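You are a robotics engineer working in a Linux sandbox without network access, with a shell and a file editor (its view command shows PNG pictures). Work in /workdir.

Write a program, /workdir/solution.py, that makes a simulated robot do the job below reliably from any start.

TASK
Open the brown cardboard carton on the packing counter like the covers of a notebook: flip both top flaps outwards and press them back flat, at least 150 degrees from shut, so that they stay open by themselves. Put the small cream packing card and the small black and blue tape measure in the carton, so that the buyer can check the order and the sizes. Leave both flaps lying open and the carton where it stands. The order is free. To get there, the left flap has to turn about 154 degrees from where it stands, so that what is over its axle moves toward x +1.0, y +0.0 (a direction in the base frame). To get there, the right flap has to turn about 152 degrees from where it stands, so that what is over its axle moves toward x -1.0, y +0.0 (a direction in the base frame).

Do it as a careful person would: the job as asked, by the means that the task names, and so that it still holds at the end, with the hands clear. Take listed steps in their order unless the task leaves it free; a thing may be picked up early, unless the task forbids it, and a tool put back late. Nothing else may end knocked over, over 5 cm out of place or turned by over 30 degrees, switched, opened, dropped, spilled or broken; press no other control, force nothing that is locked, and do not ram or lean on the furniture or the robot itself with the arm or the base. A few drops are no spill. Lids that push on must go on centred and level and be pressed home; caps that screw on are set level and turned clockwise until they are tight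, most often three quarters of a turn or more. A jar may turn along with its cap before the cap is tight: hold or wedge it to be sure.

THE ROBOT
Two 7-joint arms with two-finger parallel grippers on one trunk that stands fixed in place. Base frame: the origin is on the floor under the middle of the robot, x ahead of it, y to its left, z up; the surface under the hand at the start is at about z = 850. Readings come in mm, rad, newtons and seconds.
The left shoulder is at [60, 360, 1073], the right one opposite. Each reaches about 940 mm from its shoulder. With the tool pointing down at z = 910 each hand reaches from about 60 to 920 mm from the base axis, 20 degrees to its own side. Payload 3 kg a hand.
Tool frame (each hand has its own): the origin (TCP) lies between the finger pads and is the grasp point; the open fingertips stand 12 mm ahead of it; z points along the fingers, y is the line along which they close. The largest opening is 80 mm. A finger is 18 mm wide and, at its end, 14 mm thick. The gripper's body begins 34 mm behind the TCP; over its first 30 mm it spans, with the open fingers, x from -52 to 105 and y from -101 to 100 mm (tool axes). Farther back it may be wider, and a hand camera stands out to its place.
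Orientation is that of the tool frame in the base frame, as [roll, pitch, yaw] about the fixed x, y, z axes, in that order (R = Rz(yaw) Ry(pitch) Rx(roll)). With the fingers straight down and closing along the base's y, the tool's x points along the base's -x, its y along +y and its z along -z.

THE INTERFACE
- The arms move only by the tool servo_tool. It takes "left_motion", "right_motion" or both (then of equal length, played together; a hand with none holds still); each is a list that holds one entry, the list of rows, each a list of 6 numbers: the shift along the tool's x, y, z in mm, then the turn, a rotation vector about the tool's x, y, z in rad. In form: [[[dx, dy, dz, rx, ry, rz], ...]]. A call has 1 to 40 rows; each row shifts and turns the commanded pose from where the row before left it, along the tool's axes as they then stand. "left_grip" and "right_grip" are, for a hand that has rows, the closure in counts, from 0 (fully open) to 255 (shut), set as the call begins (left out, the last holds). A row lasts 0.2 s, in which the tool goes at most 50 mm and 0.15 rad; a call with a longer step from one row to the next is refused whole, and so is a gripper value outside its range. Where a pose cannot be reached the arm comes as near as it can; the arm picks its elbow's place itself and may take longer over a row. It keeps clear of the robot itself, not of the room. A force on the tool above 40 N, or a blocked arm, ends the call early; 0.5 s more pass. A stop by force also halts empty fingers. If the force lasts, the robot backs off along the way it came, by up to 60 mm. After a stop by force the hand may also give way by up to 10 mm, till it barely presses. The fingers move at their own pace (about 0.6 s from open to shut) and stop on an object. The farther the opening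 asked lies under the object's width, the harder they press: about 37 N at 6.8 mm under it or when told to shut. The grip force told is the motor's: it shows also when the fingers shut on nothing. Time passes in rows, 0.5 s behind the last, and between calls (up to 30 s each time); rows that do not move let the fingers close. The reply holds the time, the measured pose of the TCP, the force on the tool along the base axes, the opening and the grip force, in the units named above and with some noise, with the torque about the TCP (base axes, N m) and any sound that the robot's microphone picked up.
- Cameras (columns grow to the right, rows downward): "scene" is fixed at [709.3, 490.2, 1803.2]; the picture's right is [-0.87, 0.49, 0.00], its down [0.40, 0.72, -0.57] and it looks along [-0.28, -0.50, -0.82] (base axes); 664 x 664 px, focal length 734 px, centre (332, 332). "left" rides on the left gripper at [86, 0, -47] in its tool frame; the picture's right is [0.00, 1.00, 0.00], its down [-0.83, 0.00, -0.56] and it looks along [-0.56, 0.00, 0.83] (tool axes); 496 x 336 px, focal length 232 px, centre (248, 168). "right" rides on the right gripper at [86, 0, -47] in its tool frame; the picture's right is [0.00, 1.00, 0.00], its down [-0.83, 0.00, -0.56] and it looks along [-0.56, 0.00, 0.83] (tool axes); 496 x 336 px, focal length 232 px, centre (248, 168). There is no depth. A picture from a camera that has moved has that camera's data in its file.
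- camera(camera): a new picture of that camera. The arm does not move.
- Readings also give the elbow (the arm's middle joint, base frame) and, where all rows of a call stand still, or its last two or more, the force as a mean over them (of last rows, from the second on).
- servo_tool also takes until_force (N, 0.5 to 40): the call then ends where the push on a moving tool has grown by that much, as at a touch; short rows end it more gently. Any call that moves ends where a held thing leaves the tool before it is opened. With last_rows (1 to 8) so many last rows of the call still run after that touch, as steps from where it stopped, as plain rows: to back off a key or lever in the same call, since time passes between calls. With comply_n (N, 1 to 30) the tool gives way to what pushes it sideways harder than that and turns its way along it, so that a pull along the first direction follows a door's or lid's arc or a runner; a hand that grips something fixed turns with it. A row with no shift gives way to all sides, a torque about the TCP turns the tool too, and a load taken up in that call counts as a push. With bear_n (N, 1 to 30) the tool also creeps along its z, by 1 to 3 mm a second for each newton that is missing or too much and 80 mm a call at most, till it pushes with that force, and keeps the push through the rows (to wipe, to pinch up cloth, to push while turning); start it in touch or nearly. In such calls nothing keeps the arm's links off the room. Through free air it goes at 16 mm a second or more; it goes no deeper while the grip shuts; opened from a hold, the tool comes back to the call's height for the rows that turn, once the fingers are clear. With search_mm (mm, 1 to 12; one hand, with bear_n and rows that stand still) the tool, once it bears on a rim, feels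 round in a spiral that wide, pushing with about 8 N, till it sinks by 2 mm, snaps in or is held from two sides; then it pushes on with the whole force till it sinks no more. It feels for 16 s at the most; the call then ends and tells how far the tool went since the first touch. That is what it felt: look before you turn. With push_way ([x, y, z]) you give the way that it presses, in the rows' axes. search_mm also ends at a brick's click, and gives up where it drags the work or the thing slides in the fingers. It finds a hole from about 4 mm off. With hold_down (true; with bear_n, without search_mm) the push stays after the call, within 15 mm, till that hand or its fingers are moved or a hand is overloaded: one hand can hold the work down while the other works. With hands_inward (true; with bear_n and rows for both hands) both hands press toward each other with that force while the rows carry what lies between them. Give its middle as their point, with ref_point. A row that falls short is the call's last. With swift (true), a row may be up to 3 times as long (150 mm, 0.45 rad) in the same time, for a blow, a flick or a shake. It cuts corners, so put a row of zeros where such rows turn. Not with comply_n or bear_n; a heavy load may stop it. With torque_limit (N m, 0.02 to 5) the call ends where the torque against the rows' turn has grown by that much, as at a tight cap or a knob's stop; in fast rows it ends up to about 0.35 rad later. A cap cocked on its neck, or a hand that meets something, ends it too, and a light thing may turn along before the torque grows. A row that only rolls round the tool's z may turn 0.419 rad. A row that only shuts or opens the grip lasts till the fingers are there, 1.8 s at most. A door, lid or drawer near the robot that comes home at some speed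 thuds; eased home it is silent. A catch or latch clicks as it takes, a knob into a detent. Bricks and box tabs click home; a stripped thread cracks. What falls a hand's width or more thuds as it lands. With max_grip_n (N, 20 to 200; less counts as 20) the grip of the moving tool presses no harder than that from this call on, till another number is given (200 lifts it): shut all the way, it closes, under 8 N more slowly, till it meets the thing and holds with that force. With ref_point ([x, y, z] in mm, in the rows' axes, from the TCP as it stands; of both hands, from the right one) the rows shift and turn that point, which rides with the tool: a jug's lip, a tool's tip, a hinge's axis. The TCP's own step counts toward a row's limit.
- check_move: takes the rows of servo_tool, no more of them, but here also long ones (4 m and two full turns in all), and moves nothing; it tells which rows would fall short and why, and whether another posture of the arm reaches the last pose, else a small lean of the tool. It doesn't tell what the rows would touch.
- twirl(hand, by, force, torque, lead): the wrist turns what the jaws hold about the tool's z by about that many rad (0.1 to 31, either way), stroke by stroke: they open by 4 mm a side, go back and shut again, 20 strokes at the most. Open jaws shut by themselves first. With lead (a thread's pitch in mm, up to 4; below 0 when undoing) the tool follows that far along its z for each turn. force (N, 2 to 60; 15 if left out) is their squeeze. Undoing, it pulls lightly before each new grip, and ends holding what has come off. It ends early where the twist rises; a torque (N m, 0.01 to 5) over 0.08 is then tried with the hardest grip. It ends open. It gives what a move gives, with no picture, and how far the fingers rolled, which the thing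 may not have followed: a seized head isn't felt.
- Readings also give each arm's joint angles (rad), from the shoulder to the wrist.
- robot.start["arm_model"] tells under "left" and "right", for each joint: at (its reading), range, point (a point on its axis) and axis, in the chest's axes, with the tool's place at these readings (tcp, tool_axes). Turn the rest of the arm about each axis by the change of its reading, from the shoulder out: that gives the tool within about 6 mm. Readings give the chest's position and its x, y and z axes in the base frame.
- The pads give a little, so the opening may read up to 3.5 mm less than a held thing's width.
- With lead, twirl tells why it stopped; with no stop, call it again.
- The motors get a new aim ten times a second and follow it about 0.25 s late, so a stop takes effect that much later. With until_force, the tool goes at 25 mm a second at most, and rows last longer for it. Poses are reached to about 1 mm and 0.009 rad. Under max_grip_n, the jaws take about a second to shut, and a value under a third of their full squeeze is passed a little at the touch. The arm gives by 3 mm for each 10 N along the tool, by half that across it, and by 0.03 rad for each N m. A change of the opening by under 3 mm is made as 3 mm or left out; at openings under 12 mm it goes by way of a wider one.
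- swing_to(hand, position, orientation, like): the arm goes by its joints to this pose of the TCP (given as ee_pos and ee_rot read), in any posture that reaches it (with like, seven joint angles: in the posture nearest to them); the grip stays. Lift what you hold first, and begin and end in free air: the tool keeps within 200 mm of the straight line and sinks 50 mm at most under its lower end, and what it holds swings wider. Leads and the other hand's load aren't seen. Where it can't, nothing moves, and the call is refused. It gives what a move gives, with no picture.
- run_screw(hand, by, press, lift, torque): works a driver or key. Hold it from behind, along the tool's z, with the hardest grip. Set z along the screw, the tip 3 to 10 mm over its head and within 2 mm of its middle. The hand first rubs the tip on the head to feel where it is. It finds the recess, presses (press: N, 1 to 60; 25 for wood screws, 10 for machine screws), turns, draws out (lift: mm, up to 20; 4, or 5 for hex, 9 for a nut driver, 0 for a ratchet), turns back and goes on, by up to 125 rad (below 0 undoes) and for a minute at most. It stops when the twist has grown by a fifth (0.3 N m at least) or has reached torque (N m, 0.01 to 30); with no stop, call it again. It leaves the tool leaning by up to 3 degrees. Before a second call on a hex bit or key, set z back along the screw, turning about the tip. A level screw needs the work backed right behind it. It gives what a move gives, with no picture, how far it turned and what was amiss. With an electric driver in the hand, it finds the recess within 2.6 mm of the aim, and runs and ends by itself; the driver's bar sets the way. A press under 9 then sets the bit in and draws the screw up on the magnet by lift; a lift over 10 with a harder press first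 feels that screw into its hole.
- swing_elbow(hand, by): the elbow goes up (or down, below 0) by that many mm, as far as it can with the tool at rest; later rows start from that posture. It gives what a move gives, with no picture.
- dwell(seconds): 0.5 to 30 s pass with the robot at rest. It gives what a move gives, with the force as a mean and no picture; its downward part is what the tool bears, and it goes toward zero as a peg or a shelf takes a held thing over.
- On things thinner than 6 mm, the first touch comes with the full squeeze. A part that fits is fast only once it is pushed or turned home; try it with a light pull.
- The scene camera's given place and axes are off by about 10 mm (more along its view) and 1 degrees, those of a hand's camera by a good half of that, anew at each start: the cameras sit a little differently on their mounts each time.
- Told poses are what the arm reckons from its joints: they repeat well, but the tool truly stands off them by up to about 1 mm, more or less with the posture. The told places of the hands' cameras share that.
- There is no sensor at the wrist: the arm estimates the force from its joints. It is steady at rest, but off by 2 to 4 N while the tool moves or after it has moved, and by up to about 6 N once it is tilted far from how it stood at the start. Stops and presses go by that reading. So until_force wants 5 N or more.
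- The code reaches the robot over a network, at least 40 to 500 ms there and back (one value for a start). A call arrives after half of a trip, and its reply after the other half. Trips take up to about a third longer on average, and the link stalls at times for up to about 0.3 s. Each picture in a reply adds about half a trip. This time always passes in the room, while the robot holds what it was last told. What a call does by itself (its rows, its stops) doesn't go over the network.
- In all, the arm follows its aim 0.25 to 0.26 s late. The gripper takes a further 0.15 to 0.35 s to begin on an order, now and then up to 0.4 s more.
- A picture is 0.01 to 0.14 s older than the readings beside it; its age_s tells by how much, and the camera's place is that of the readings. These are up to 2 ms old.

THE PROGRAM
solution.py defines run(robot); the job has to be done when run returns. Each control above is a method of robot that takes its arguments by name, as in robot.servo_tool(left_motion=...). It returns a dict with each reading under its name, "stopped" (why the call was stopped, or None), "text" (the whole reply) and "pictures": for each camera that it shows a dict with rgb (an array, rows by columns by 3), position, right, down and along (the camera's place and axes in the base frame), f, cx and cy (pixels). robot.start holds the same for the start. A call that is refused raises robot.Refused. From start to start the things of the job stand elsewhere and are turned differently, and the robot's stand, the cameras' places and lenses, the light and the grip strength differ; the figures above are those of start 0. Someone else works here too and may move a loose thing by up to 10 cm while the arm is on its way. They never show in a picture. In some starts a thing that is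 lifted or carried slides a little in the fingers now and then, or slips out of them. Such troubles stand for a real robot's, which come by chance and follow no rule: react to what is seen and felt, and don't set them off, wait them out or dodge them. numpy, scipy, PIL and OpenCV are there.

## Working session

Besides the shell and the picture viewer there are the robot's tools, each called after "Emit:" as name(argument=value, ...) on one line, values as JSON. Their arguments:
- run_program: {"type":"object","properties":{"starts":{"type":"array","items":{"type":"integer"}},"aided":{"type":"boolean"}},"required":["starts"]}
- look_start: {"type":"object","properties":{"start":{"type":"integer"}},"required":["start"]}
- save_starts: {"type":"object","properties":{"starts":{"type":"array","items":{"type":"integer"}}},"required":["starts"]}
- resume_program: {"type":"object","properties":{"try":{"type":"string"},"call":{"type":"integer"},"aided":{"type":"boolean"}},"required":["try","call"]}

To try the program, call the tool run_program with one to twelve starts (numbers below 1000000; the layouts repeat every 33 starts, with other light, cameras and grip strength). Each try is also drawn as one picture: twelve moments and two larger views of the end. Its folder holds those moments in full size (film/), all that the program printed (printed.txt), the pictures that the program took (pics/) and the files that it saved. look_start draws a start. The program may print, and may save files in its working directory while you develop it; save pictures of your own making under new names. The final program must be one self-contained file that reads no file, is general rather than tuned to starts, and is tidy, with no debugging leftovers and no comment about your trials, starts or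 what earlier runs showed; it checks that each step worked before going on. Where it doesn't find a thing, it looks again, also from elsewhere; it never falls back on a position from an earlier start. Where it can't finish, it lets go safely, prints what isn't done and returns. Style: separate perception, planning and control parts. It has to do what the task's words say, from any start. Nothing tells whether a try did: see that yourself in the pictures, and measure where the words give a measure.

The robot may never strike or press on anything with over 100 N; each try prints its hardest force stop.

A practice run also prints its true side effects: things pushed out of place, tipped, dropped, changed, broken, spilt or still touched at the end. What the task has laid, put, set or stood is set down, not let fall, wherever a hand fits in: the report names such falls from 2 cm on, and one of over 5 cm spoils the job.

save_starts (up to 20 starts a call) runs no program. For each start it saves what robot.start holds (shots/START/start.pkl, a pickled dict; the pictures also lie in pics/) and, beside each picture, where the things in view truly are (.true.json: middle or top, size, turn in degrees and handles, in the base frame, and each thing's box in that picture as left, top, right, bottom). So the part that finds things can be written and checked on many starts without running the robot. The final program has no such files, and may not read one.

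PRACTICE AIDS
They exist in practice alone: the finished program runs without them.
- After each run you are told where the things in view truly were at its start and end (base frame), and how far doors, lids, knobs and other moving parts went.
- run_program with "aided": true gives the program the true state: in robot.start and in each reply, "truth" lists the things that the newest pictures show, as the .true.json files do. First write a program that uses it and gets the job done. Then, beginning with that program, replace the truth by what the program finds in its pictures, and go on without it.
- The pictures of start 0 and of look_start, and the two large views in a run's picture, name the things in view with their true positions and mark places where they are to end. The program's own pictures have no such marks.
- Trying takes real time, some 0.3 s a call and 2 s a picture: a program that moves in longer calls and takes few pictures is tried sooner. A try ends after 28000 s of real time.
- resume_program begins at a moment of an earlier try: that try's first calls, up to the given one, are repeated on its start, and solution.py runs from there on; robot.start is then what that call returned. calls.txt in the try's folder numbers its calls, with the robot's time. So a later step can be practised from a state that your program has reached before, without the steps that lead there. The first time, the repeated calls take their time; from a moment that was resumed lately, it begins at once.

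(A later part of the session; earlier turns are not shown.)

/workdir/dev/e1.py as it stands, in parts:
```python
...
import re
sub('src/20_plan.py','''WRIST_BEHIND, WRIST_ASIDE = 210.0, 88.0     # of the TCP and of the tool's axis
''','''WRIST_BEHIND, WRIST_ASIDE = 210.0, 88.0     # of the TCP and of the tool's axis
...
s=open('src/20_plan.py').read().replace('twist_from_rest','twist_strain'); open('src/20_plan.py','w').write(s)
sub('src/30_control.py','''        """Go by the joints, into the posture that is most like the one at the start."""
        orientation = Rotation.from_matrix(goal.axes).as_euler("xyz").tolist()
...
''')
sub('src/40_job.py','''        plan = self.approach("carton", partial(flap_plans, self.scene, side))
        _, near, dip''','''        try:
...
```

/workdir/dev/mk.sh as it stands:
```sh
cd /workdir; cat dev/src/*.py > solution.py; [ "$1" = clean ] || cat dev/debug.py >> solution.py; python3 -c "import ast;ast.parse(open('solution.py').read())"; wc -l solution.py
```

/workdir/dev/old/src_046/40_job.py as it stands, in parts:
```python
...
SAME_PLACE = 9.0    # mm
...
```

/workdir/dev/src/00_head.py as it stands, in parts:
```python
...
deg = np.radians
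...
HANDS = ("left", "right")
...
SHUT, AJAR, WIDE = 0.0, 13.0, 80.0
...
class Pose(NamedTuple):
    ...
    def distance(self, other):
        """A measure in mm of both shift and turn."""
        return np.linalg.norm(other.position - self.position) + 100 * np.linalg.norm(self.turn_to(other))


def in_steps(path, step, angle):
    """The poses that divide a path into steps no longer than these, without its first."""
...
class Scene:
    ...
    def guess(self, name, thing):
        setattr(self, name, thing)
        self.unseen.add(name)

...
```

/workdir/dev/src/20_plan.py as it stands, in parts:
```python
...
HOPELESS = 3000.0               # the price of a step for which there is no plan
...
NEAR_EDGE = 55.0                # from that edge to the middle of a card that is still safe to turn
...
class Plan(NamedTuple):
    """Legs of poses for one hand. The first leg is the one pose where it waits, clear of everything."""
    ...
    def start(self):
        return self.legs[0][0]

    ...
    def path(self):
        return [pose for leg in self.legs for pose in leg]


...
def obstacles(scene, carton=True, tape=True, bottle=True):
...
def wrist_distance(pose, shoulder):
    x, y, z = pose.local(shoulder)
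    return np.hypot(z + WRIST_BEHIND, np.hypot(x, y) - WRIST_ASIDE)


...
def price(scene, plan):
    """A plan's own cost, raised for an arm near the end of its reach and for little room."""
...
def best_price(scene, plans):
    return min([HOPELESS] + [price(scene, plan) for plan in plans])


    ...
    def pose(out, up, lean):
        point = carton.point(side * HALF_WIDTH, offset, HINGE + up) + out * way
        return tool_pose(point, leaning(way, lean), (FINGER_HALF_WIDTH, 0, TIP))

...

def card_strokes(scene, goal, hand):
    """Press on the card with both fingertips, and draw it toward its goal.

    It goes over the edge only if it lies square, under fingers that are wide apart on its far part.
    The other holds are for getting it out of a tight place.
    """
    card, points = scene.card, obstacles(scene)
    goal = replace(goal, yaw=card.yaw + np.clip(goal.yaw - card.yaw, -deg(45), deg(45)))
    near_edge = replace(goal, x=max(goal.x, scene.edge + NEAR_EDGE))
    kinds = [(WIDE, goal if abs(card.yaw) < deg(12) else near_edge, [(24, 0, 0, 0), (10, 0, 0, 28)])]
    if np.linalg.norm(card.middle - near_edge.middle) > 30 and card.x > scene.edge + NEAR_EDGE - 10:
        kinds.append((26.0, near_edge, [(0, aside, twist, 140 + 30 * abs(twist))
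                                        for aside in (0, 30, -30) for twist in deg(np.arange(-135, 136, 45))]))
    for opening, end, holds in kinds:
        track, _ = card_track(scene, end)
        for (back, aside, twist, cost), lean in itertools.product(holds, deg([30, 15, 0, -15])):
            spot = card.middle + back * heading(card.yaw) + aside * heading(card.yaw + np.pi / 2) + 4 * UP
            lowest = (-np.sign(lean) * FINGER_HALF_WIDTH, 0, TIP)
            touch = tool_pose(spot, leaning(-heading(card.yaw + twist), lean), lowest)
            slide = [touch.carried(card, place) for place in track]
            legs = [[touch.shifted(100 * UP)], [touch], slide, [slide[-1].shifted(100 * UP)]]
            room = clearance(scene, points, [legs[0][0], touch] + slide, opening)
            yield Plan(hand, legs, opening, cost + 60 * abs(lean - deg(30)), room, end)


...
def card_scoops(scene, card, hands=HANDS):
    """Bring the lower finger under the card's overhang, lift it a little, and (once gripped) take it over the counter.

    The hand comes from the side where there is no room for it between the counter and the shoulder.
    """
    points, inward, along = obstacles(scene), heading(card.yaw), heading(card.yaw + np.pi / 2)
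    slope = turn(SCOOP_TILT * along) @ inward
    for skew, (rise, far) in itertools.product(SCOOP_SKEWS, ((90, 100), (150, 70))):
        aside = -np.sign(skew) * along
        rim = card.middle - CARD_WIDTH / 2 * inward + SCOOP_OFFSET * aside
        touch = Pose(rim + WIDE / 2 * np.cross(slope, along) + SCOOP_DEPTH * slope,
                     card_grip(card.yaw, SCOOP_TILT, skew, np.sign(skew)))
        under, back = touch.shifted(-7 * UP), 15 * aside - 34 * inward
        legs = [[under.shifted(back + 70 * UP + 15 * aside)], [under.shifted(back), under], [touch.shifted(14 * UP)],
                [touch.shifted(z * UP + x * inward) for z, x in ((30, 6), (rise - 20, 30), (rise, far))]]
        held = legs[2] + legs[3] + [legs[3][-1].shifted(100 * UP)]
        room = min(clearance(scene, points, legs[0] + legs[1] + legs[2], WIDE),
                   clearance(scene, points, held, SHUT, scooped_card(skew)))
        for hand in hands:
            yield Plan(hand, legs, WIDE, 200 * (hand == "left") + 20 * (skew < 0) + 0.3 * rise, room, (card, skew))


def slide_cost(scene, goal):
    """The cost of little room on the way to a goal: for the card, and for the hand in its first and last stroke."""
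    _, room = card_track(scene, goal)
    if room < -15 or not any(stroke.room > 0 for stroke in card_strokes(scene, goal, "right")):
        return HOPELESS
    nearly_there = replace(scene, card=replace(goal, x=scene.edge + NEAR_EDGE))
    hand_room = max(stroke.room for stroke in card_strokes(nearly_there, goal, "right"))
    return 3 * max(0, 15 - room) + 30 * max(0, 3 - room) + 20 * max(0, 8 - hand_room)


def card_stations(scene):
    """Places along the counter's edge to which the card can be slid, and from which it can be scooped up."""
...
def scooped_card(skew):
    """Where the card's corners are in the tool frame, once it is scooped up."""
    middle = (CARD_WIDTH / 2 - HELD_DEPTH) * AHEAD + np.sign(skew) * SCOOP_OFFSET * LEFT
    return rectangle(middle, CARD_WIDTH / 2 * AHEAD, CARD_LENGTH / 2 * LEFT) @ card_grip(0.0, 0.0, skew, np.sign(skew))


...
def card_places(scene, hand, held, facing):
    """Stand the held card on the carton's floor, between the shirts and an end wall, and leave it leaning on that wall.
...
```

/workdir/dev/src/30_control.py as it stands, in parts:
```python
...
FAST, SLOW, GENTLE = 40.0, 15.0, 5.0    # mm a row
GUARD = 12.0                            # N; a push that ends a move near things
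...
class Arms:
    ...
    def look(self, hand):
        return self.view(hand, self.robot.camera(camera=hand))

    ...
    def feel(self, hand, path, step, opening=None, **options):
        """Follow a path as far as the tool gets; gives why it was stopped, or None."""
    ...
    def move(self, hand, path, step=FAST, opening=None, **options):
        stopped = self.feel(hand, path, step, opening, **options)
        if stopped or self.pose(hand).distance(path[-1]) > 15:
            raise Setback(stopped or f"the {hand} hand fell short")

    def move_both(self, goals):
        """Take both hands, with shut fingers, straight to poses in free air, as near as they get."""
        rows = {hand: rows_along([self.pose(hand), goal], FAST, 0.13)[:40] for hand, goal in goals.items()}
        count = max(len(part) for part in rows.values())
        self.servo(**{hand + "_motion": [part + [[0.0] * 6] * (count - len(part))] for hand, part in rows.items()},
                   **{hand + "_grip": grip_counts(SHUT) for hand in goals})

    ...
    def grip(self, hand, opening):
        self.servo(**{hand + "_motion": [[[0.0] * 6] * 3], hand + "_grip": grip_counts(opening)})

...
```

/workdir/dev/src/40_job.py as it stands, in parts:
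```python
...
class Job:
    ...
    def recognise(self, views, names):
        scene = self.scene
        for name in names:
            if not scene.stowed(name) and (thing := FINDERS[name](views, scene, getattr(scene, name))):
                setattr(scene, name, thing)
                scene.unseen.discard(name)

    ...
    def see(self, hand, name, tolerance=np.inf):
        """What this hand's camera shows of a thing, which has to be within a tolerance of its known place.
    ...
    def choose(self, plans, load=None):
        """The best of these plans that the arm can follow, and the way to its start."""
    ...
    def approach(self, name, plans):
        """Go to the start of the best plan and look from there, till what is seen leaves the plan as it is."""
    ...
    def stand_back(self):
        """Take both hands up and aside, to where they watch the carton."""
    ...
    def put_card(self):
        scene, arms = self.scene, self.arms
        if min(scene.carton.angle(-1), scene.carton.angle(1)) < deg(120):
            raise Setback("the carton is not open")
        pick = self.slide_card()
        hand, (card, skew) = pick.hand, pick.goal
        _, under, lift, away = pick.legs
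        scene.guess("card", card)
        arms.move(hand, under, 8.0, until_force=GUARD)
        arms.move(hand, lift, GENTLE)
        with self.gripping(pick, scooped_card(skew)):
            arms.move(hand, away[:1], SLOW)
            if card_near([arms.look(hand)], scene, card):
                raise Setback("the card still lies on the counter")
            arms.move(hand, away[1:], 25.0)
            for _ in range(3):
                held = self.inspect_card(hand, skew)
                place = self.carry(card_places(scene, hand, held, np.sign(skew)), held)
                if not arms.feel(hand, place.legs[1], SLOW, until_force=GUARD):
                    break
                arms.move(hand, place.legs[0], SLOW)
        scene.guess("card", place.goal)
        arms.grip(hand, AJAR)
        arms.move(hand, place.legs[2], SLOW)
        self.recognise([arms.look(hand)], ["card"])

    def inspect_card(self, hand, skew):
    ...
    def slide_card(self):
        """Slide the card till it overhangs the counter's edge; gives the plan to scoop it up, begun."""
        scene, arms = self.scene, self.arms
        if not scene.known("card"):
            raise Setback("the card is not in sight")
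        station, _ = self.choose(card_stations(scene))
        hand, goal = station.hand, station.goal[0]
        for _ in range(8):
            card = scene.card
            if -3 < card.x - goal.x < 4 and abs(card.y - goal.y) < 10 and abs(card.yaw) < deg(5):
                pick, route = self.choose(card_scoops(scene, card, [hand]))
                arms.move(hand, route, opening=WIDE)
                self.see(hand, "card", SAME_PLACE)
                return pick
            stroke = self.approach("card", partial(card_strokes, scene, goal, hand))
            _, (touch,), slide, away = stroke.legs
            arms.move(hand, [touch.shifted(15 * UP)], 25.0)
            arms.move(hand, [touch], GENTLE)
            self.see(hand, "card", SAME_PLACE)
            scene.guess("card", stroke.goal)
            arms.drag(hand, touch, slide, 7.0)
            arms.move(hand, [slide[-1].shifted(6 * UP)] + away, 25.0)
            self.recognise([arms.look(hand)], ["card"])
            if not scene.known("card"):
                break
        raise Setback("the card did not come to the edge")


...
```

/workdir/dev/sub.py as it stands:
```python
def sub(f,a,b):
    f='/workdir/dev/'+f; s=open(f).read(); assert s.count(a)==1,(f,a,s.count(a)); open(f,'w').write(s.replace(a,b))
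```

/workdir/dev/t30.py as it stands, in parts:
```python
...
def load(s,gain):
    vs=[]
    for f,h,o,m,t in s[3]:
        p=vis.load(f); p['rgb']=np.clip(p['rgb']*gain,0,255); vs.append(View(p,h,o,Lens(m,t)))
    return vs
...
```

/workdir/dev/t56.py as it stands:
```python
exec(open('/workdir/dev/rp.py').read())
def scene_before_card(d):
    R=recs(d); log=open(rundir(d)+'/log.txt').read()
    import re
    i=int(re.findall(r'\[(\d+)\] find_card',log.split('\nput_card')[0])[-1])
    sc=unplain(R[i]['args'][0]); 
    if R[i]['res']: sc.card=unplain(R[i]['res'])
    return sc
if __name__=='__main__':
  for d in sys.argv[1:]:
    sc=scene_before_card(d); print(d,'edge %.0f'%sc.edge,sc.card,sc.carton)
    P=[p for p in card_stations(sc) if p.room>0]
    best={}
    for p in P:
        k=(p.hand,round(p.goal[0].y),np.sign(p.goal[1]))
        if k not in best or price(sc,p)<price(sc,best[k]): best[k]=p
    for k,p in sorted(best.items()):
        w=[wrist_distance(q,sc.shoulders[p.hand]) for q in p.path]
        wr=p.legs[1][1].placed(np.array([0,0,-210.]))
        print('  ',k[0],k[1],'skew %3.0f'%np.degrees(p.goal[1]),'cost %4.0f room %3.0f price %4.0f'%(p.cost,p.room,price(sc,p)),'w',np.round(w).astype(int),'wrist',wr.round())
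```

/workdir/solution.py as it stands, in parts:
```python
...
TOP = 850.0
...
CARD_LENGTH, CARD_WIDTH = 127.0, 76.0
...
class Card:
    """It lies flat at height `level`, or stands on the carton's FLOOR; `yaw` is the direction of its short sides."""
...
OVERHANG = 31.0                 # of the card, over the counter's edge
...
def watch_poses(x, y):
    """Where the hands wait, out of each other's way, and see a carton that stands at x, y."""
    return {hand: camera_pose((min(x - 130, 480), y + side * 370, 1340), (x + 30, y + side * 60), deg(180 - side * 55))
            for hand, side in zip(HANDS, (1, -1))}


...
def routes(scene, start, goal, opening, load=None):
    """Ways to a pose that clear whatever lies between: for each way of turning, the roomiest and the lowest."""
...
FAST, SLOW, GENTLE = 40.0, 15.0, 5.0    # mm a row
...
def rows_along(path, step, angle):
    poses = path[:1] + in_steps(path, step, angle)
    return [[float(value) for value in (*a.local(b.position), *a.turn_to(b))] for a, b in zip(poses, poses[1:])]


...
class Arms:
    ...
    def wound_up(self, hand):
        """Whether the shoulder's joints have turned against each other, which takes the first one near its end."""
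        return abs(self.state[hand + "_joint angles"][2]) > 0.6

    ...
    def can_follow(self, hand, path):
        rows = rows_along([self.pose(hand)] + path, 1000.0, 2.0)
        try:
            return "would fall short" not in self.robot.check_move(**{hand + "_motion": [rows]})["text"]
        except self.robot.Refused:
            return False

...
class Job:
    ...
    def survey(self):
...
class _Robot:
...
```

```bash
cd /workdir; python3 - <<'E'
import pickle,numpy as np
st=pickle.load(open('shots/23/start.pkl','rb'))
m=st['arm_model']['right']
for k in m: print(k,np.round(m[k],2).tolist())
E
grep -h "robot's body" runs/*/log.txt | cut -c1-60 | sed 's/.*row [0-9]*://' | sort | uniq -c | sort -rn | head; grep -l "arm was blocked" runs/*/log.txt runs/*/printed.txt
```

```text
at [0.18, -0.29, 0.17, 2.05, 0.05, 1.37, 0.33]
range [[-2.86, 2.86], [-1.73, 1.73], [-2.86, 2.86], [0.1, 3.04], [-2.86, 2.86], [-0.58, 3.12], [-3.65, 2.08]]
point [[60.0, -360.0, 0.0], [60.0, -360.0, 0.0], [-28.9, -375.8, 302.8], [45.2, -348.1, 326.0], [415.0, -215.8, 331.2], [415.0, -215.8, 331.2], [497.9, -187.0, 224.0]]
axis [[0.0, 0.0, 1.0], [-0.17, 0.98, 0.0], [-0.28, -0.05, 0.96], [-0.34, 0.94, -0.05], [0.93, 0.32, -0.2], [-0.33, 0.95, 0.0], [-0.0, 0.0, -1.0]]
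      8  the arm would meet the robot's body; shor
      1   SETBACK stopped in row 3 (right hand): the arm was blocked
      1       #96 184.2 r 5 [ 249.4 -222.1  876.7] F [-2.5, 0.3, -0.
runs/078_start290/log.txt
runs/078_start290/printed.txtTraceback (most recent call last):
  File "<stdin>", line 4, in <module>
    return _wrapfunc(a, 'round', decimals=decimals, out=out)
    return _wrapit(obj, method, *args, **kwds)
    result = getattr(arr, method)(*args, **kwds)
numpy._core._exceptions._UFuncOutputCastingError: Cannot cast ufunc 'multiply' output from dtype('float64') to dtype('bool') with casting rule 'same_kind'
```

```bash
cd /workdir; python3 dev/scan.py 0 2>/dev/null | grep -c . ; python3 dev/scan.py 0 2>/dev/null | grep "Cl " | cut -c1-200 | head; cat > dev/t57.py <<'E'
import re,glob,numpy as np
rows=[]
for d in sorted(glob.glob('/workdir/runs/07[4-9]_*')+glob.glob('/workdir/runs/0[89]*_*')):
    try: L=open(d+'/log.txt').read().split('\nput_card',1)[1].split('\n')
    except (OSError,IndexError): continue
    s=int(d.split('start')[1]); q4s=0;q4=0;z=None;mode=''
    for l in L:
        m=re.match(r'\s+plan (\w+) \[(.*?)\] z \[(.*?)\] cost (-?\d+) room (-?\d+)',l)
        if m:
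            p=np.array(m[2].split(),float)
            mode='scoop' if abs(p[2]-939.4)<3 else 'stroke' if abs(p[2]-968)<4 else ''
            if mode=='scoop': z=(m[1][0],p[:2].round().tolist(),m[3],m[5])
        m=re.match(r'\s+#\d+\s+[\d.]+ ([lr]) (\d+) .* q \[(.*?)\] ez',l)
        if m:
            q=float(m[3].split()[3])
            if mode=='scoop': q4=max(q4,q)
            if mode=='stroke': q4s=max(q4s,q)
    rows.append((s%33,s,q4s,q4,z))
for r in sorted(rows): print(*r)
E
python3 dev/t57.py
```

```text
185
039_start12 L12 F1r c18 r40 | Tl c221 r7!it has slipped out of the fi | Tl c216 r20 | F-1r c95 r12 | Cr c74 r12 | Cl c227 r23!the card is not where it was | C c0 r99!the card is not in sight | C c0 r9
043_start12 L12 F1r c18 r40 | Tl c224 r7!it has slipped out of the fi | Tl c223 r5 | F-1r c95 r11 | Cr c36 r18 | Wl c50 r5 | Wl c50 r26 | Wl c50 r26 | Wl c49 r30 | Wr c87 r15!the card is not where it 
043_start25 L25 F-1l c42 r40 | F1l c92 r40 | Tl c110 r29 | Cr c187 r11 | Wl c57 r4 | Wl c57 r6 | Wl c57 r6 | Wl c57 r6 | C c0 r99!the card is not in sight | C c0 r99!the card is not in sight | Cl c227
0 264 2.7 2.9 ('r', [265.0, -174.0], '0.63, -0.64, -0.44', '6')
1 265 2.7 2.8 ('r', [265.0, -158.0], '0.64, -0.63, -0.44', '13')
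2 266 2.8 3.0 ('r', [265.0, -495.0], '0.57, 0.72, -0.4', '5')
3 267 2.6 3.0 ('r', [314.0, -479.0], '0.58, 0.71, -0.4', '6')
4 268 2.9 2.9 ('r', [263.0, -532.0], '0.57, 0.72, -0.4', '6')
5 269 2.6 2.9 ('r', [316.0, -478.0], '0.57, 0.72, -0.4', '4')
6 270 2.5 2.9 ('r', [364.0, -480.0], '0.63, 0.64, -0.44', '11')
7 271 2.5 2.9 ('r', [315.0, -156.0], '0.71, -0.49, -0.5', '22')
8 272 3.0 2.9 ('r', [216.0, -153.0], '0.64, -0.63, -0.44', '11')
9 273 2.7 2.9 ('r', [264.0, -166.0], '0.62, -0.65, -0.44', '12')
10 274 2.4 2.8 ('r', [364.0, -514.0], '0.62, 0.65, -0.44', '10')
11 275 3.0 2.9 ('r', [315.0, -479.0], '0.57, 0.71, -0.4', '4')
12 276 2.5 2.8 ('r', [415.0, -525.0], '0.71, 0.5, -0.5', '22')
13 277 2.8 3.0 ('r', [264.0, -496.0], '0.57, 0.72, -0.4', '6')
14 278 2.5 2.9 ('r', [366.0, -478.0], '0.64, 0.63, -0.44', '11')
15 279 2.8 2.9 ('r', [215.0, -562.0], '0.63, 0.64, -0.44', '11')
15 312 2.8 2.9 ('r', [216.0, -560.0], '0.64, 0.63, -0.44', '11')
16 280 2.6 2.9 ('r', [316.0, -195.0], '0.63, -0.64, -0.44', '5')
17 281 2.4 2.8 ('r', [364.0, -511.0], '0.63, 0.64, -0.44', '11')
18 282 2.6 2.9 ('r', [317.0, -530.0], '0.63, 0.64, -0.44', '10')
19 283 2.5 2.8 ('r', [414.0, -195.0], '0.71, -0.5, -0.5', '17')
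20 284 2.9 3.0 ('r', [265.0, -204.0], '0.56, -0.73, -0.4', '4')
21 285 2.9 2.9 ('r', [265.0, -218.0], '0.56, -0.72, -0.4', '4')
22 286 2.5 2.8 ('r', [316.0, -146.0], '0.71, -0.49, -0.5', '23')
23 287 2.3 2.7 ('r', [465.0, -477.0], '0.71, 0.51, -0.5', '20')
23 353 2.1 2.8 ('r', [463.0, -477.0], '0.71, 0.5, -0.5', '23')
24 288 2.6 2.8 ('r', [313.0, -178.0], '0.64, -0.63, -0.44', '13')
25 289 2.1 2.8 ('r', [465.0, -476.0], '0.71, 0.5, -0.5', '21')
26 290 2.9 3.0 ('r', [216.0, -192.0], '0.63, -0.64, -0.44', '10')
27 291 2.6 2.9 ('r', [315.0, -528.0], '0.63, 0.64, -0.44', '11')
28 292 2.5 2.8 ('r', [314.0, -142.0], '0.71, -0.5, -0.5', '23')
29 293 2.9 3.0 ('r', [216.0, -497.0], '0.57, 0.72, -0.4', '5')
30 294 2.6 2.8 ('r', [364.0, -546.0], '0.71, 0.5, -0.5', '22')
31 295 2.8 2.8 ('r', [267.0, -126.0], '0.71, -0.5, -0.5', '16')
32 296 2.9 3.0 ('r', [220.0, -507.0], '0.54, 0.74, -0.4', '4')
```

```bash
cd /workdir/dev; cp -r src old/src_078; python3 - <<'E'
from sub import sub
P='src/20_plan.py'; J='src/40_job.py'; C='src/30_control.py'
sub(P,'''def card_strokes(scene, goal, hand):
    """Press on the card with both fingertips, and draw it toward its goal.
''','''def card_strokes(scene, goal):
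    """Press on the card with both fingertips of the hand on that side, and draw it toward its goal.
''')
sub(P,'''    card, points = scene.card, obstacles(scene)
    goal = replace(goal, yaw''','''    card, points, hand = scene.card, obstacles(scene), "left" if goal.y > 0 else "right"
    goal = replace(goal, yaw''')
sub(P,'''    if room < -15 or not any(stroke.room > 0 for stroke in card_strokes(scene, goal, "right")):
        return HOPELESS
    nearly_there = replace(scene, card=replace(goal, x=scene.edge + NEAR_EDGE))
    hand_room = max(stroke.room for stroke in card_strokes(nearly_there, goal, "right"))
    return 3 * max(0, 15 - room) + 30 * max(0, 3 - room) + 20 * max(0, 8 - hand_room)
''','''    if room < -15 or not any(stroke.room > 0 for stroke in card_strokes(scene, goal)):
        return HOPELESS
    nearly_there = replace(scene, card=replace(goal, x=scene.edge + NEAR_EDGE))
    last_stroke = min(best_price(nearly_there, card_strokes(nearly_there, goal)), HOPELESS / 4)
    return 3 * max(0, 15 - room) + 30 * max(0, 3 - room) + last_stroke
''')
sub(P,'''            yield Plan(hand, legs, WIDE, 200 * (hand == "left") + 20 * (skew < 0) + 0.3 * rise, room, (card, skew))
''','''            cost = 50 * (card.y * scene.shoulders[hand][1] < 0) + 20 * (skew * scene.shoulders[hand][1] > 0)
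            yield Plan(hand, legs, WIDE, cost + 0.3 * rise, room, (card, skew))
''')
sub(P,'''    The hand comes from the side where there is no room for it between the counter and the shoulder.
''','''    The hand comes from the side, as there is no room for it between the counter and the shoulder.
    Close before one shoulder, the other arm does it more easily.
''')
sub(C,'''    def move_both(self, goals):''','''    def retrace(self, hand, path):
        """Go back along a path, if the hand has stopped somewhere on it."""
        poses = path[:1] + in_steps(path, 8.0, 0.13)
        distances = [pose.distance(self.pose(hand)) for pose in poses]
        if min(distances) < 25:
            self.feel(hand, poses[np.argmin(distances)::-1], 10.0)

    def move_both(self, goals):''')
sub(J,'''        pick = self.slide_card()
        hand, (card, skew) = pick.hand, pick.goal
        _, under, lift, away = pick.legs
        scene.guess("card", card)
        arms.move(hand, under, 8.0, until_force=GUARD)
''','''        pick = self.slide_card()
        hand, (start, under, lift, _) = pick.hand, pick.legs
        try:
            place = self.scoop_card(pick)
        except Setback:
            arms.retrace(hand, start + under + lift)    # a finger that rose under the card would flip it off the edge
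            raise
        scene.guess("card", place.goal)
        arms.grip(hand, AJAR)
        arms.move(hand, place.legs[2], SLOW)
        self.recognise([arms.look(hand)], ["card"])

    def scoop_card(self, pick):
        """Take the card off the counter's edge and lower it into the carton; gives the plan that led there."""
        scene, arms = self.scene, self.arms
        hand, (card, skew) = pick.hand, pick.goal
        _, under, lift, away = pick.legs
        scene.guess("card", card)
        arms.move(hand, under, 8.0, until_force=GUARD)
''')
sub(J,'''                arms.move(hand, place.legs[0], SLOW)
        scene.guess("card", place.goal)
        arms.grip(hand, AJAR)
        arms.move(hand, place.legs[2], SLOW)
        self.recognise([arms.look(hand)], ["card"])
''','''                arms.move(hand, place.legs[0], SLOW)
        return place
''')
sub(J,'''        hand, goal = station.hand, station.goal[0]
        for _ in range(8):
            card = scene.card
            if -3 < card.x - goal.x < 4 and abs(card.y - goal.y) < 10 and abs(card.yaw) < deg(5):
                pick, route = self.choose(card_scoops(scene, card, [hand]))
                arms.move(hand, route, opening=WIDE)
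                self.see(hand, "card", SAME_PLACE)
                return pick
            stroke = self.approach("card", partial(card_strokes, scene, goal, hand))
            _, (touch,), slide, away = stroke.legs
''','''        hand, goal = station.hand, station.goal[0]
        for _ in range(8):
            card = scene.card
            if -3 < card.x - goal.x < 4 and abs(card.y - goal.y) < 10 and abs(card.yaw) < deg(5):
                if hand != station.hand:
                    self.stand_back()
                pick, route = self.choose(card_scoops(scene, card, [station.hand]))
                arms.move(pick.hand, route, opening=WIDE)
                self.see(pick.hand, "card", SAME_PLACE)
                return pick
            stroke = self.approach("card", partial(card_strokes, scene, goal))
            hand, (_, (touch,), slide, away) = stroke.hand, stroke.legs
''')
E
sh mk.sh; cat > t58.py <<'E'
exec(open('/workdir/dev/t56.py').read().split("if __name__")[0])
from multiprocessing import Pool
def one(d):
    sc=scene_before_card(d); s=int(d.split('start')[1]); out='L%-2d %d e%.0f cy%.0f '%(s%33,s,sc.edge,sc.card.y)
    P=[p for p in card_stations(sc) if p.room>0]
    for h in HANDS[::-1]:
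        p=min((p for p in P if p.hand==h),key=lambda p:price(sc,p)); sk=p.goal[1]
        w=[wrist_distance(q,sc.shoulders[h]) for q in p.path]
        pl=min((q for q in card_places(sc,h,scooped_card(sk),np.sign(sk))),key=lambda q:price(sc,q))
        out+=' | %s y%.0f sk%3.0f pr%4.0f rm%2.0f w%3.0f-%3.0f place %3.0f rm%2.0f'%(h[0],p.goal[0].y,np.degrees(sk),price(sc,p),p.room,min(w),max(w),price(sc,pl),pl.room)
    return s%33,out
if __name__=='__main__':
    ds={}
    for d in sorted(glob.glob('../runs/07[4-8]_*')): ds[int(d.split('start')[1])%33]=d
    with Pool(os.cpu_count()) as p:
        for _,o in sorted(p.map(one,list(ds.values()))): print(o)
E
nproc; time OMP_NUM_THREADS=1 python3 t58.py
```

```text
2118 solution.py
2
L0  264 e296 cy-320  | r y-230 sk-40 pr 136 rm 6 w237-260 place 182 rm 7 | l y-320 sk-30 pr  77 rm23 w455-522 place 161 rm 6
L1  265 e296 cy-320  | r y-212 sk-40 pr 108 rm13 w254-276 place 185 rm 7 | l y-320 sk-30 pr  77 rm23 w455-521 place 161 rm 6
L2  266 e296 cy-369  | r y-441 sk 46 pr 148 rm 6 w215-252 place 192 rm 5 | l y-369 sk-30 pr  77 rm23 w503-567 place 161 rm 6
L3  267 e346 cy-370  | r y-424 sk 46 pr 114 rm 6 w222-273 place 191 rm 5 | l y-370 sk-30 pr  77 rm23 w515-588 place 163 rm 6
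L4  268 e295 cy-423  | r y-477 sk 46 pr  79 rm 6 w248-281 place 188 rm 5 | l y-423 sk-30 pr  77 rm23 w556-617 place 155 rm 6
L5  269 e346 cy-369  | r y-423 sk 46 pr 114 rm 6 w221-273 place 284 rm12 | l y-387 sk-30 pr  81 rm23 w532-604 place 177 rm 8
L6  270 e395 cy-370  | r y-424 sk 46 pr  79 rm 6 w245-311 place 243 rm 8 | l y-370 sk-30 pr  77 rm23 w530-611 place 179 rm 6
L7  271 e346 cy-371  | r y-209 sk-30 pr  97 rm19 w235-282 place 157 rm 6 | l y-371 sk-30 pr  77 rm23 w516-589 place 170 rm 6
L8  272 e246 cy-371  | r y-443 sk 46 pr 207 rm 6 w204-229 place 196 rm 7 | l y-371 sk-30 pr  77 rm23 w498-551 place 176 rm 6
L9  273 e296 cy-270  | r y-234 sk-40 pr 112 rm13 w233-256 place 200 rm 7 | l y-270 sk-30 pr  77 rm23 w407-477 place 157 rm 6
L10 274 e394 cy-421  | r y-457 sk 40 pr  56 rm13 w251-312 place 182 rm 8 | l y-421 sk-30 pr  77 rm23 w578-655 place 169 rm 8
L11 275 e345 cy-370  | r y-424 sk 46 pr 114 rm 6 w221-273 place 197 rm 7 | l y-370 sk-30 pr  77 rm23 w515-588 place 196 rm11
L12 276 e445 cy-469  | r y-469 sk 30 pr  27 rm23 w252-331 place 178 rm 6 | l y-451 sk-30 pr 120 rm23 w623-689 place 204 rm10
L13 277 e296 cy-370  | r y-442 sk 46 pr 166 rm 6 w216-253 place 188 rm 5 | l y-370 sk-30 pr  77 rm23 w504-568 place 159 rm 6
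L14 278 e395 cy-371  | r y-425 sk 46 pr  79 rm 6 w246-312 place 231 rm 7 | l y-371 sk-30 pr  77 rm23 w531-612 place 162 rm 6
L15 312 e246 cy-470  | r y-524 sk 40 pr  59 rm13 w260-288 place 177 rm 7 | l y-470 sk-30 pr  77 rm23 w597-647 place 159 rm 6
L16 280 e346 cy-269  | r y-251 sk-40 pr 122 rm 7 w236-268 place 189 rm 7 | l y-269 sk-30 pr  95 rm23 w420-482 place 163 rm 6
L17 281 e394 cy-420  | r y-456 sk 40 pr  56 rm13 w250-311 place 209 rm 7 | l y-420 sk-30 pr  77 rm23 w577-654 place 178 rm 6
L18 282 e346 cy-420  | r y-474 sk 40 pr  65 rm13 w241-289 place 179 rm 7 | l y-420 sk-30 pr  77 rm23 w564-634 place 165 rm 6
L19 283 e443 cy-321  | r y-249 sk-30 pr  67 rm18 w253-331 place 181 rm 6 | l y-321 sk-30 pr  77 rm23 w505-596 place 163 rm 6
L20 284 e295 cy-370  | r y-262 sk-46 pr 149 rm 6 w231-253 place 209 rm 5 | l y-370 sk-30 pr  77 rm23 w504-567 place 157 rm 6
L21 285 e296 cy-321  | r y-285 sk-46 pr 150 rm 6 w210-248 place 213 rm 5 | l y-321 sk-30 pr  77 rm23 w456-523 place 158 rm 6
L22 286 e348 cy-360  | r y-198 sk-30 pr  79 rm23 w246-291 place 155 rm 6 | l y-360 sk-30 pr  77 rm23 w506-580 place 173 rm 6
L23 353 e495 cy-421  | r y-421 sk 30 pr  27 rm23 w253-354 place 177 rm 6 | l y-385 sk-30 pr  87 rm23 w584-677 place 194 rm11
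L24 288 e345 cy-321  | r y-249 sk-40 pr 112 rm13 w237-269 place 184 rm 7 | l y-321 sk-30 pr  77 rm23 w468-544 place 167 rm 6
L25 289 e495 cy-420  | r y-420 sk 30 pr  27 rm23 w253-354 place 327 rm 6 | l y-402 sk-30 pr  99 rm23 w599-672 place 2088 rm 6
L26 290 e245 cy-320  | r y-248 sk-40 pr 154 rm13 w210-237 place 179 rm 7 | l y-320 sk-30 pr  77 rm23 w448-503 place 159 rm 6
L27 291 e346 cy-418  | r y-472 sk 40 pr  69 rm13 w239-286 place 179 rm 7 | l y-418 sk-30 pr  77 rm23 w561-631 place 167 rm 6
L28 292 e346 cy-269  | r y-197 sk-30 pr  68 rm23 w245-291 place 248 rm 8 | l y-269 sk-30 pr  77 rm23 w420-500 place 155 rm 6
L29 293 e247 cy-371  | r y-443 sk 46 pr 211 rm 6 w205-229 place 184 rm 5 | l y-371 sk-30 pr  77 rm23 w498-552 place 156 rm 6
L30 294 e395 cy-472  | r y-508 sk 30 pr  34 rm23 w258-314 place 156 rm 6 | l y-454 sk-30 pr  99 rm23 w609-670 place 163 rm 8
L31 295 e296 cy-270  | r y-216 sk-40 pr  95 rm13 w250-282 place 158 rm 7 | l y-270 sk-30 pr  77 rm23 w407-477 place 197 rm11
L32 296 e246 cy-369  | r y-441 sk 46 pr 231 rm 6 w204-228 place 192 rm 5 | l y-369 sk-30 pr  77 rm23 w497-550 place 159 rm 6
real	0m51.997s
user	1m34.628s
sys	0m0.115s
```

Emit:
run_program(starts=[290])

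```text
start 290: the program ran to its end; ended at 236 s after 130 calls; force stops 0; side effects: none; picture: runs/079_start290/film.png
truly, at the start (base frame, mm): left flap middle [532.0, 100.0, 952.0], turned to 10.8 degrees (shut 0.0, open 170.0); right flap middle [408.0, 100.0, 954.0], turned to 12.9 degrees (shut 0.0, open 170.0); packing card middle [360.0, -320.0, 850.0], turned -90.0 degrees; unsealed red-marked Brivenn t-shirt carton middle [470.0, 100.0, 895.0], turned -180.0 degrees; tape measure middle [424.0, 371.0, 883.0], turned 163.0 degrees; lid middle [750.0, 200.0, 1060.0], turned -90.0 degrees; rubber stamp middle [530.0, -230.0, 889.0], turned -90.0 degrees; iron plug middle [835.0, 540.0, 1050.0], turned -90.0 degrees; bagged t-shirt middle [468.0, 98.0, 917.0]; pen pot middle [760.0, 460.0, 899.0], turned -90.0 degrees; water bottle middle [750.0, 200.0, 956.0], turned -90.0 degrees; tumbler middle [750.0, 320.0, 896.0], turned -90.0 degrees; bagged t-shirt middle [469.0, 101.0, 892.0]; ink pad middle [710.0, -220.0, 858.0], turned -90.0 degrees; bagged t-shirt middle [470.0, 103.0, 867.0]; handkerchief middle [429.0, 682.0, 863.0], its own corners [[604.0, 498.0, 865.0], [608.0, 835.0, 862.0], [273.0, 852.0, 864.0], [269.0, 515.0, 863.0]], 100% lying open
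truly, at the end (base frame, mm): left flap middle [644.0, 101.0, 954.0], turned to 166.5 degrees (shut 0.0, open 170.0); right flap middle [294.0, 101.0, 953.0], turned to 167.5 degrees (shut 0.0, open 170.0); packing card middle [464.0, -64.0, 888.0], turned 0.0 degrees; unsealed red-marked Brivenn t-shirt carton middle [469.0, 101.0, 895.0], turned -180.0 degrees; tape measure middle [467.0, 264.0, 887.0], turned 179.0 degrees; rubber stamp middle [530.0, -230.0, 889.0], turned -90.0 degrees
truly, parts that move: left flap turns from 0 (shut) to 170 (open) degrees: 10.8 at the start, 2.4 to 166.5 on the way, 166.5 at the end; right flap turns from 0 (shut) to 170 (open) degrees: 12.9 at the start, 12.9 to 167.5 on the way, 167.5 at the end; cash box key turns from 0 (shut) to 90 (open) degrees: 0 at the start, 0 to 0 on the way, 0 at the end; cash box lid turns from 0 (shut) to 105 (open) degrees: -0 at the start, -0 to -0 on the way, -0 at the end; top packing counter drawer slides from 0 (shut) to 488 (open) mm: 0 at the start, 0 to 0 on the way, 0 at the end
Done.
```

```bash
cd /workdir; d=$(ls -d runs/*_start290 | tail -1); echo $d; awk '/^put_card/{f=1} f' $d/log.txt | cut -c1-190 | grep -v "find_bottle\|find_carton" | head -60
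```

```text
runs/079_start290
put_card
      check row 5: the arm would meet the robot's body; short by 47.0 mm and 0.14 rad; another posture
      check row 7: the arm would meet the other arm; short by 48.0 mm and 0.0 rad; another posture of 
      check row 5: the arm would meet the robot's body; short by 42.0 mm and 0.14 rad; another posture
      check row 7: the arm would meet the other arm; short by 13.0 mm and 0.0 rad; another posture of 
      check row 5: the arm would meet the robot's body; short by 60.0 mm and 0.175 rad; another postur
      check row 7: the arm would meet the other arm; short by 71.0 mm and 0.0 rad; another posture of 
      check row 5: the arm would meet the other arm; short by 16.0 mm and 0.052 rad; another posture o
    plan left [ 213.2 -227.9  939.4] z [0.71, -0.5, -0.5] cost 84 room 23 open 80 18.5s
    plan right [ 381.6 -320.1  969.4] z [-0.5, 0.0, -0.87] cost 0 room 22 open 80 0.7s
      #76 143.1 r 14 [ 381.3 -320.3  969. ] F [-1.1, 1.4, -0.1] w 79.4 q [ 0.4 -0.2 -0.3  2.5 -0.   1.3  0.1] ez 1397.9 
    [20] find_card 1 [ 361.2 -319.9  850.5] 0  0.0s
    plan right [ 383.4 -319.8  969.4] z [-0.5, -0.0, -0.87] cost 0 room 21 open 80 1.1s
      #79 144.9 r 1 [ 383.9 -319.3  969.5] F [-1.7, 1.8, 0.1] w 79.4 q [ 0.4 -0.2 -0.3  2.5 -0.   1.3  0.1] ez 1398.0 
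      #80 146.5 r 4 [ 382.7 -319.7  884.7] F [-1.2, 2.4, 0.0] w 79.4 q [ 0.4 -0.  -0.3  2.6  0.   1.1  0.1] ez 1390.2 
      #81 148.1 r 4 [ 384.2 -320.2  869.5] F [-2.0, 1.5, 1.2] w 79.4 q [ 0.4  0.  -0.3  2.6  0.1  1.   0. ] ez 1386.0 
    [21] find_card 1 [ 361.4 -320.   850.5] 0  0.0s
      #83 150.5 r 6 [ 384.4 -320.2  865.3] F [-2.8, 1.1, 7.4] w 79.8 q [ 0.4  0.  -0.3  2.6  0.1  1.   0. ] ez 1385.1 
      #84 154.3 r 15 [ 275.6 -284.7  865.4] F [1.6, 1.5, 6.9] w 79.8 q [ 0.5 -0.2 -0.2  2.9  0.1  0.9  0.2] ez 1398.9 
      #85 156.1 r 5 [ 273.9 -283.7  968.4] F [-1.9, 2.5, -0.7] w 79.4 q [ 0.4 -0.5 -0.2  2.8  0.   1.3  0.3] ez 1385.0 
    [22] find_card 1 [ 271.5 -289.7  850.5] 0  0.0s
    plan right [ 293.7 -289.6  969.4] z [-0.5, -0.0, -0.87] cost 0 room 38 open 80 0.7s
      #88 157.8 r 1 [ 293.8 -289.6  968.7] F [-1.4, 1.7, 0.0] w 79.4 q [ 0.4 -0.5 -0.2  2.8  0.   1.3  0.2] ez 1391.1 
    [23] find_card 1 [ 271.2 -289.7  850.5] 0  0.0s
    plan right [ 293.4 -289.6  969.4] z [-0.5, -0.0, -0.87] cost 0 room 38 open 80 0.7s
      #91 159.5 r 1 [ 294.1 -290.   969.4] F [-1.4, 1.6, -0.2] w 79.4 q [ 0.4 -0.5 -0.2  2.8  0.   1.3  0.2] ez 1390.0 
      #92 161.0 r 4 [ 293.3 -289.5  884.7] F [-2.2, 0.4, 0.4] w 79.4 q [ 0.4 -0.2 -0.2  2.9  0.1  1.   0.2] ez 1398.8 
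      #93 162.6 r 4 [ 293.2 -289.5  869.7] F [-1.6, 1.3, -0.3] w 79.4 q [ 0.4 -0.2 -0.2  2.9  0.1  1.   0.2] ez 1399.1 
    [24] find_card 1 [ 271.9 -289.9  850.5] 0  0.0s
      #95 165.0 r 6 [ 293.9 -289.2  865.3] F [-3.5, 0.5, 7.1] w 79.8 q [ 0.4 -0.2 -0.2  2.9  0.1  1.   0.2] ez 1398.0 
      #96 166.3 r 3 [ 274.9 -284.5  865.4] F [1.1, 0.3, 5.3] w 79.4 q [ 0.5 -0.2 -0.2  2.9  0.1  0.9  0.2] ez 1398.9 
      #97 168.1 r 5 [ 273.7 -283.9  967.1] F [-2.0, 2.7, -1.0] w 79.4 q [ 0.4 -0.6 -0.2  2.8  0.   1.3  0.3] ez 1385.0 
    [25] find_card 1 [ 255.4 -285.2  850.5] 0  0.0s
      #99 170.5 r 6 [ 284.2 -283.6 1044.1] F [-0.5, 1.9, 0.5] w 79.4 q [ 0.4 -0.6 -0.2  2.7  0.1  1.6  0.3] ez 1376.0 
      #101 174.3 r 14 [ 384.4 -195.2 1295. ] F [-0.8, 1.3, 0.5] w 79.4 q [ 0.7 -0.6 -0.2  2.  -0.   1.7 -0.4] ez 1384.2 
      #102 176.7 r 3 [ 384.4 -195.2 1294.9] F [-0.7, 1.4, 0.4] w 0.0 q [ 0.7 -0.6 -0.2  2.  -0.   1.7 -0.4] ez 1384.2 
      check row 5: the arm would meet the other arm; short by 21.0 mm and 0.07 rad; another posture of
    plan left [ 215.8 -229.5  939.4] z [0.71, -0.5, -0.5] cost 77 room 21 open 80 3.4s
      #105 187.4 l 38 [ 212.9 -229.8  940. ] F [2.3, -2.0, -1.5] w 79.8 q [ 2.   0.3 -0.6  2.2 -1.8  0.6 -1.9] ez 1351.1 
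    [26] find_card 1 [ 255.  -285.4  850.5] 0  0.0s
      #107 193.0 l 15 [ 250.8 -259.2  869.9] F [1.0, -1.6, -0.9] w 79.8 q [ 1.9  0.6 -0.5  2.  -1.9  0.5 -1.8] ez 1298.0 
      #108 194.7 l 5 [ 250.2 -258.7  890.2] F [0.9, -1.8, -2.6] w 79.8 q [ 1.9  0.5 -0.6  2.1 -1.9  0.5 -1.8] ez 1310.1 
      #109 197.1 l 3 [ 250.1 -258.7  890.1] F [0.9, -1.7, -2.6] w 0.4 q [ 1.9  0.5 -0.6  2.1 -1.9  0.5 -1.8] ez 1310.1 
      #110 198.3 l 2 [ 256.7 -259.3  906.5] F [1.4, -2.1, -3.0] w 0.4 q [ 1.9  0.5 -0.6  2.1 -1.8  0.5 -1.9] ez 1318.0 
      #112 200.5 l 5 [ 349.  -258.1  966.9] F [1.6, -0.8, 0.2] w 0.4 q [ 1.7  0.5 -0.6  2.  -1.9  0.3 -2. ] ez 1327.0 
    plan left [ 437.8  101.3 1060. ] z [0.3, -0.81, -0.5] cost 0 room 40 open 0 1.3s
      #114 205.8 l 21 [ 437.5  100.8 1058.6] F [0.2, -2.7, -0.7] w 0.4 q [ 1.8 -0.8 -1.4  2.4 -2.9 -0.2 -2.5] ez 1298.9 
      #115 207.4 r 4 [ 384.3 -185.  1318.9] F [-1.0, 2.2, 0.0] w 0.0 q [ 0.7 -0.6 -0.3  2.   0.3  1.6 -0.4] ez 1379.0 
    [27] held seen [ 440.5   68.4 1043.4] 1021.0 true None
    plan left [ 449.8  -53.7 1046.3] z [0.28, 0.08, -0.96] cost 144 room 7 open 13 1.6s
      #118 213.5 l 22 [ 450.6  -54.  1046.3] F [-0.7, -0.8, 0.3] w 0.4 q [ 1.9  0.1 -1.   2.1 -0.3  0.9 -2.1] ez 1385.0 
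      #119 218.7 l 8 [450.  -53.3 936.2] F [-1.2, 0.1, -0.6] w 0.4 q [ 1.7  0.3 -0.9  2.2 -0.   0.6 -2.2] ez 1357.1 
      #120 220.5 l 3 [449.8 -53.3 936.1] F [0.0, -1.0, 0.1] w 12.9 q [ 1.7  0.3 -0.9  2.2 -0.   0.6 -2.2] ez 1357.1 
      #121 222.6 l 7 [ 449.2  -53.7 1036.6] F [0.2, -1.3, -0.1] w 13.3 q [ 1.9  0.1 -1.   2.1 -0.3  0.8 -2.1] ez 1384.0 
    [28] find_card 1 [468.1 -61.6 853.5] 90  0.0s
      #124 228.5 l 22 [ 383.3  396.7 1296.1] F [0.4, -2.3, 0.0] w 13.3 q [ 1.  -0.9 -0.6  2.  -0.4  1.9 -0.5] ez 1325.1 
      #125 231.0 l 0 [ 384.6  398.5 1293.9] F [0.0, -0.4, 0.6] w 13.3 q [-0.  -0.6 -0.1  2.1  0.   1.8 -1. ] ez 1377.9 
      #126 232.6 l 3 [ 384.5  398.5 1294. ] F [-0.1, -0.4, 0.5] w 0.0 q [-0.  -0.6 -0.1  2.1  0.   1.8 -1. ] ez 1378.0 
      #128 234.8 r 6 [ 384.2 -194.7 1294.2] F [0.3, 1.8, 0.0] w 0.0 q [ 0.7 -0.6 -0.2  2.  -0.   1.7 -0.4] ez 1383.9 
take_stock
```

```bash
cd /workdir; cat > dev/x2.py <<'E'

def run(robot):
    r=_Robot(robot); job=Job(r); job.survey(); job.stand_back(); sc=job.scene; arms=job.arms
    out=open('probe.txt','w')
    combos=[('right',y,s) for y,s in ((-212,-30),(-230,-40),(-248,-40),(-266,-46),(-425,46),(-443,46),(-461,46))]
    combos+=[('left',y,s) for y,s in ((-230,-30),(-255,-30),(-280,-30),(-305,-30),(-330,-30),(-305,-40),(-330,-40),(-230,30))]
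    for hand,y,skew in combos:
        for dx in (0,-15):
            card=Card(sc.edge+CARD_WIDTH/2-OVERHANG+dx,y,0.0,TOP)
            p=[p for p in card_scoops(sc,card,[hand]) if abs(p.goal[1]-deg(skew))<.01][0]
            res=[]; done=False
            for route in routes(sc,arms.pose(hand),p.start,WIDE):
                rows=rows_along([arms.pose(hand)]+route+p.path[1:],1000.,2.)
                t=r.check_move(**{hand+'_motion':[rows]})['text']
                ok='would fall short' not in t
                res.append('ok' if ok else t.split('(',1)[-1].split(';')[0].replace('the arm would meet the ','')[:24]+t.split('short by')[-1][:6])
                if ok:
                    q4=0
                    try:
                        for name,leg,step in (('route',route,FAST),('under',p.legs[1],8.),('lift',p.legs[2],GENTLE),('away',p.legs[3],25.)):
                            arms.move(hand,leg,step,WIDE); q=arms.state[hand+'_joint angles']; q4=max(q4,q[3])
                            if name=='lift': ql=np.round(q,1).tolist()
                        res.append('DONE q4 %.2f %s n%d'%(q4,ql,len(rows_along([watch_poses(sc.carton.x,sc.carton.y)[hand]]+route,FAST,.13))))
                    except Setback as e: res.append('FAIL %s %s'%(name,str(e)[28:75])); arms.retrace(hand,p.legs[0]+p.legs[1]+p.legs[2])
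                    break
            w=min(wrist_distance(q,sc.shoulders[hand]) for q in p.path)
            print(hand[0],y,skew,dx,'w%.0f'%w,res,file=out,flush=True)
            job.stand_back()
E
sh dev/mk.sh; cat dev/x2.py >> solution.py
```

```text
2118 solution.py
```

Emit:
run_program(starts=[290], aided=true)

```text
start 290: the program ran to its end; ended at 556 s after 233 calls; force stops 0; side effects: none; picture: runs/080_start290/film.png
truly, at the start (base frame, mm): left flap middle [532.0, 100.0, 952.0], turned to 10.8 degrees (shut 0.0, open 170.0); right flap middle [408.0, 100.0, 954.0], turned to 12.9 degrees (shut 0.0, open 170.0); packing card middle [360.0, -320.0, 850.0], turned -90.0 degrees; unsealed red-marked Brivenn t-shirt carton middle [470.0, 100.0, 895.0], turned -180.0 degrees; tape measure middle [424.0, 371.0, 883.0], turned 163.0 degrees; lid middle [750.0, 200.0, 1060.0], turned -90.0 degrees; rubber stamp middle [530.0, -230.0, 889.0], turned -90.0 degrees; iron plug middle [835.0, 540.0, 1050.0], turned -90.0 degrees; bagged t-shirt middle [468.0, 98.0, 917.0]; pen pot middle [760.0, 460.0, 899.0], turned -90.0 degrees; water bottle middle [750.0, 200.0, 956.0], turned -90.0 degrees; tumbler middle [750.0, 320.0, 896.0], turned -90.0 degrees; bagged t-shirt middle [469.0, 101.0, 892.0]; ink pad middle [710.0, -220.0, 858.0], turned -90.0 degrees; bagged t-shirt middle [470.0, 103.0, 867.0]; handkerchief middle [429.0, 682.0, 863.0], its own corners [[604.0, 498.0, 865.0], [608.0, 835.0, 862.0], [273.0, 852.0, 864.0], [269.0, 515.0, 863.0]], 100% lying open
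truly, at the end (base frame, mm): left flap middle [532.0, 100.0, 952.0], turned to 10.8 degrees (shut 0.0, open 170.0); right flap middle [408.0, 100.0, 954.0], turned to 12.9 degrees (shut 0.0, open 170.0); packing card middle [360.0, -320.0, 850.0], turned -90.0 degrees; unsealed red-marked Brivenn t-shirt carton middle [470.0, 100.0, 895.0], turned -180.0 degrees; tape measure middle [424.0, 371.0, 883.0], turned 163.0 degrees; rubber stamp middle [530.0, -230.0, 889.0], turned -90.0 degrees
truly, parts that move: left flap turns from 0 (shut) to 170 (open) degrees: 10.8 at the start, 10.8 to 10.8 on the way, 10.8 at the end; right flap turns from 0 (shut) to 170 (open) degrees: 12.9 at the start, 12.9 to 12.9 on the way, 12.9 at the end; cash box key turns from 0 (shut) to 90 (open) degrees: 0 at the start, 0 to 0 on the way, 0 at the end; cash box lid turns from 0 (shut) to 105 (open) degrees: -0 at the start, -0 to -0 on the way, -0 at the end; right packing counter door turns from 0 (shut) to 108 (open) degrees: 0 at the start, 0 to 0 on the way, 0 at the end
```

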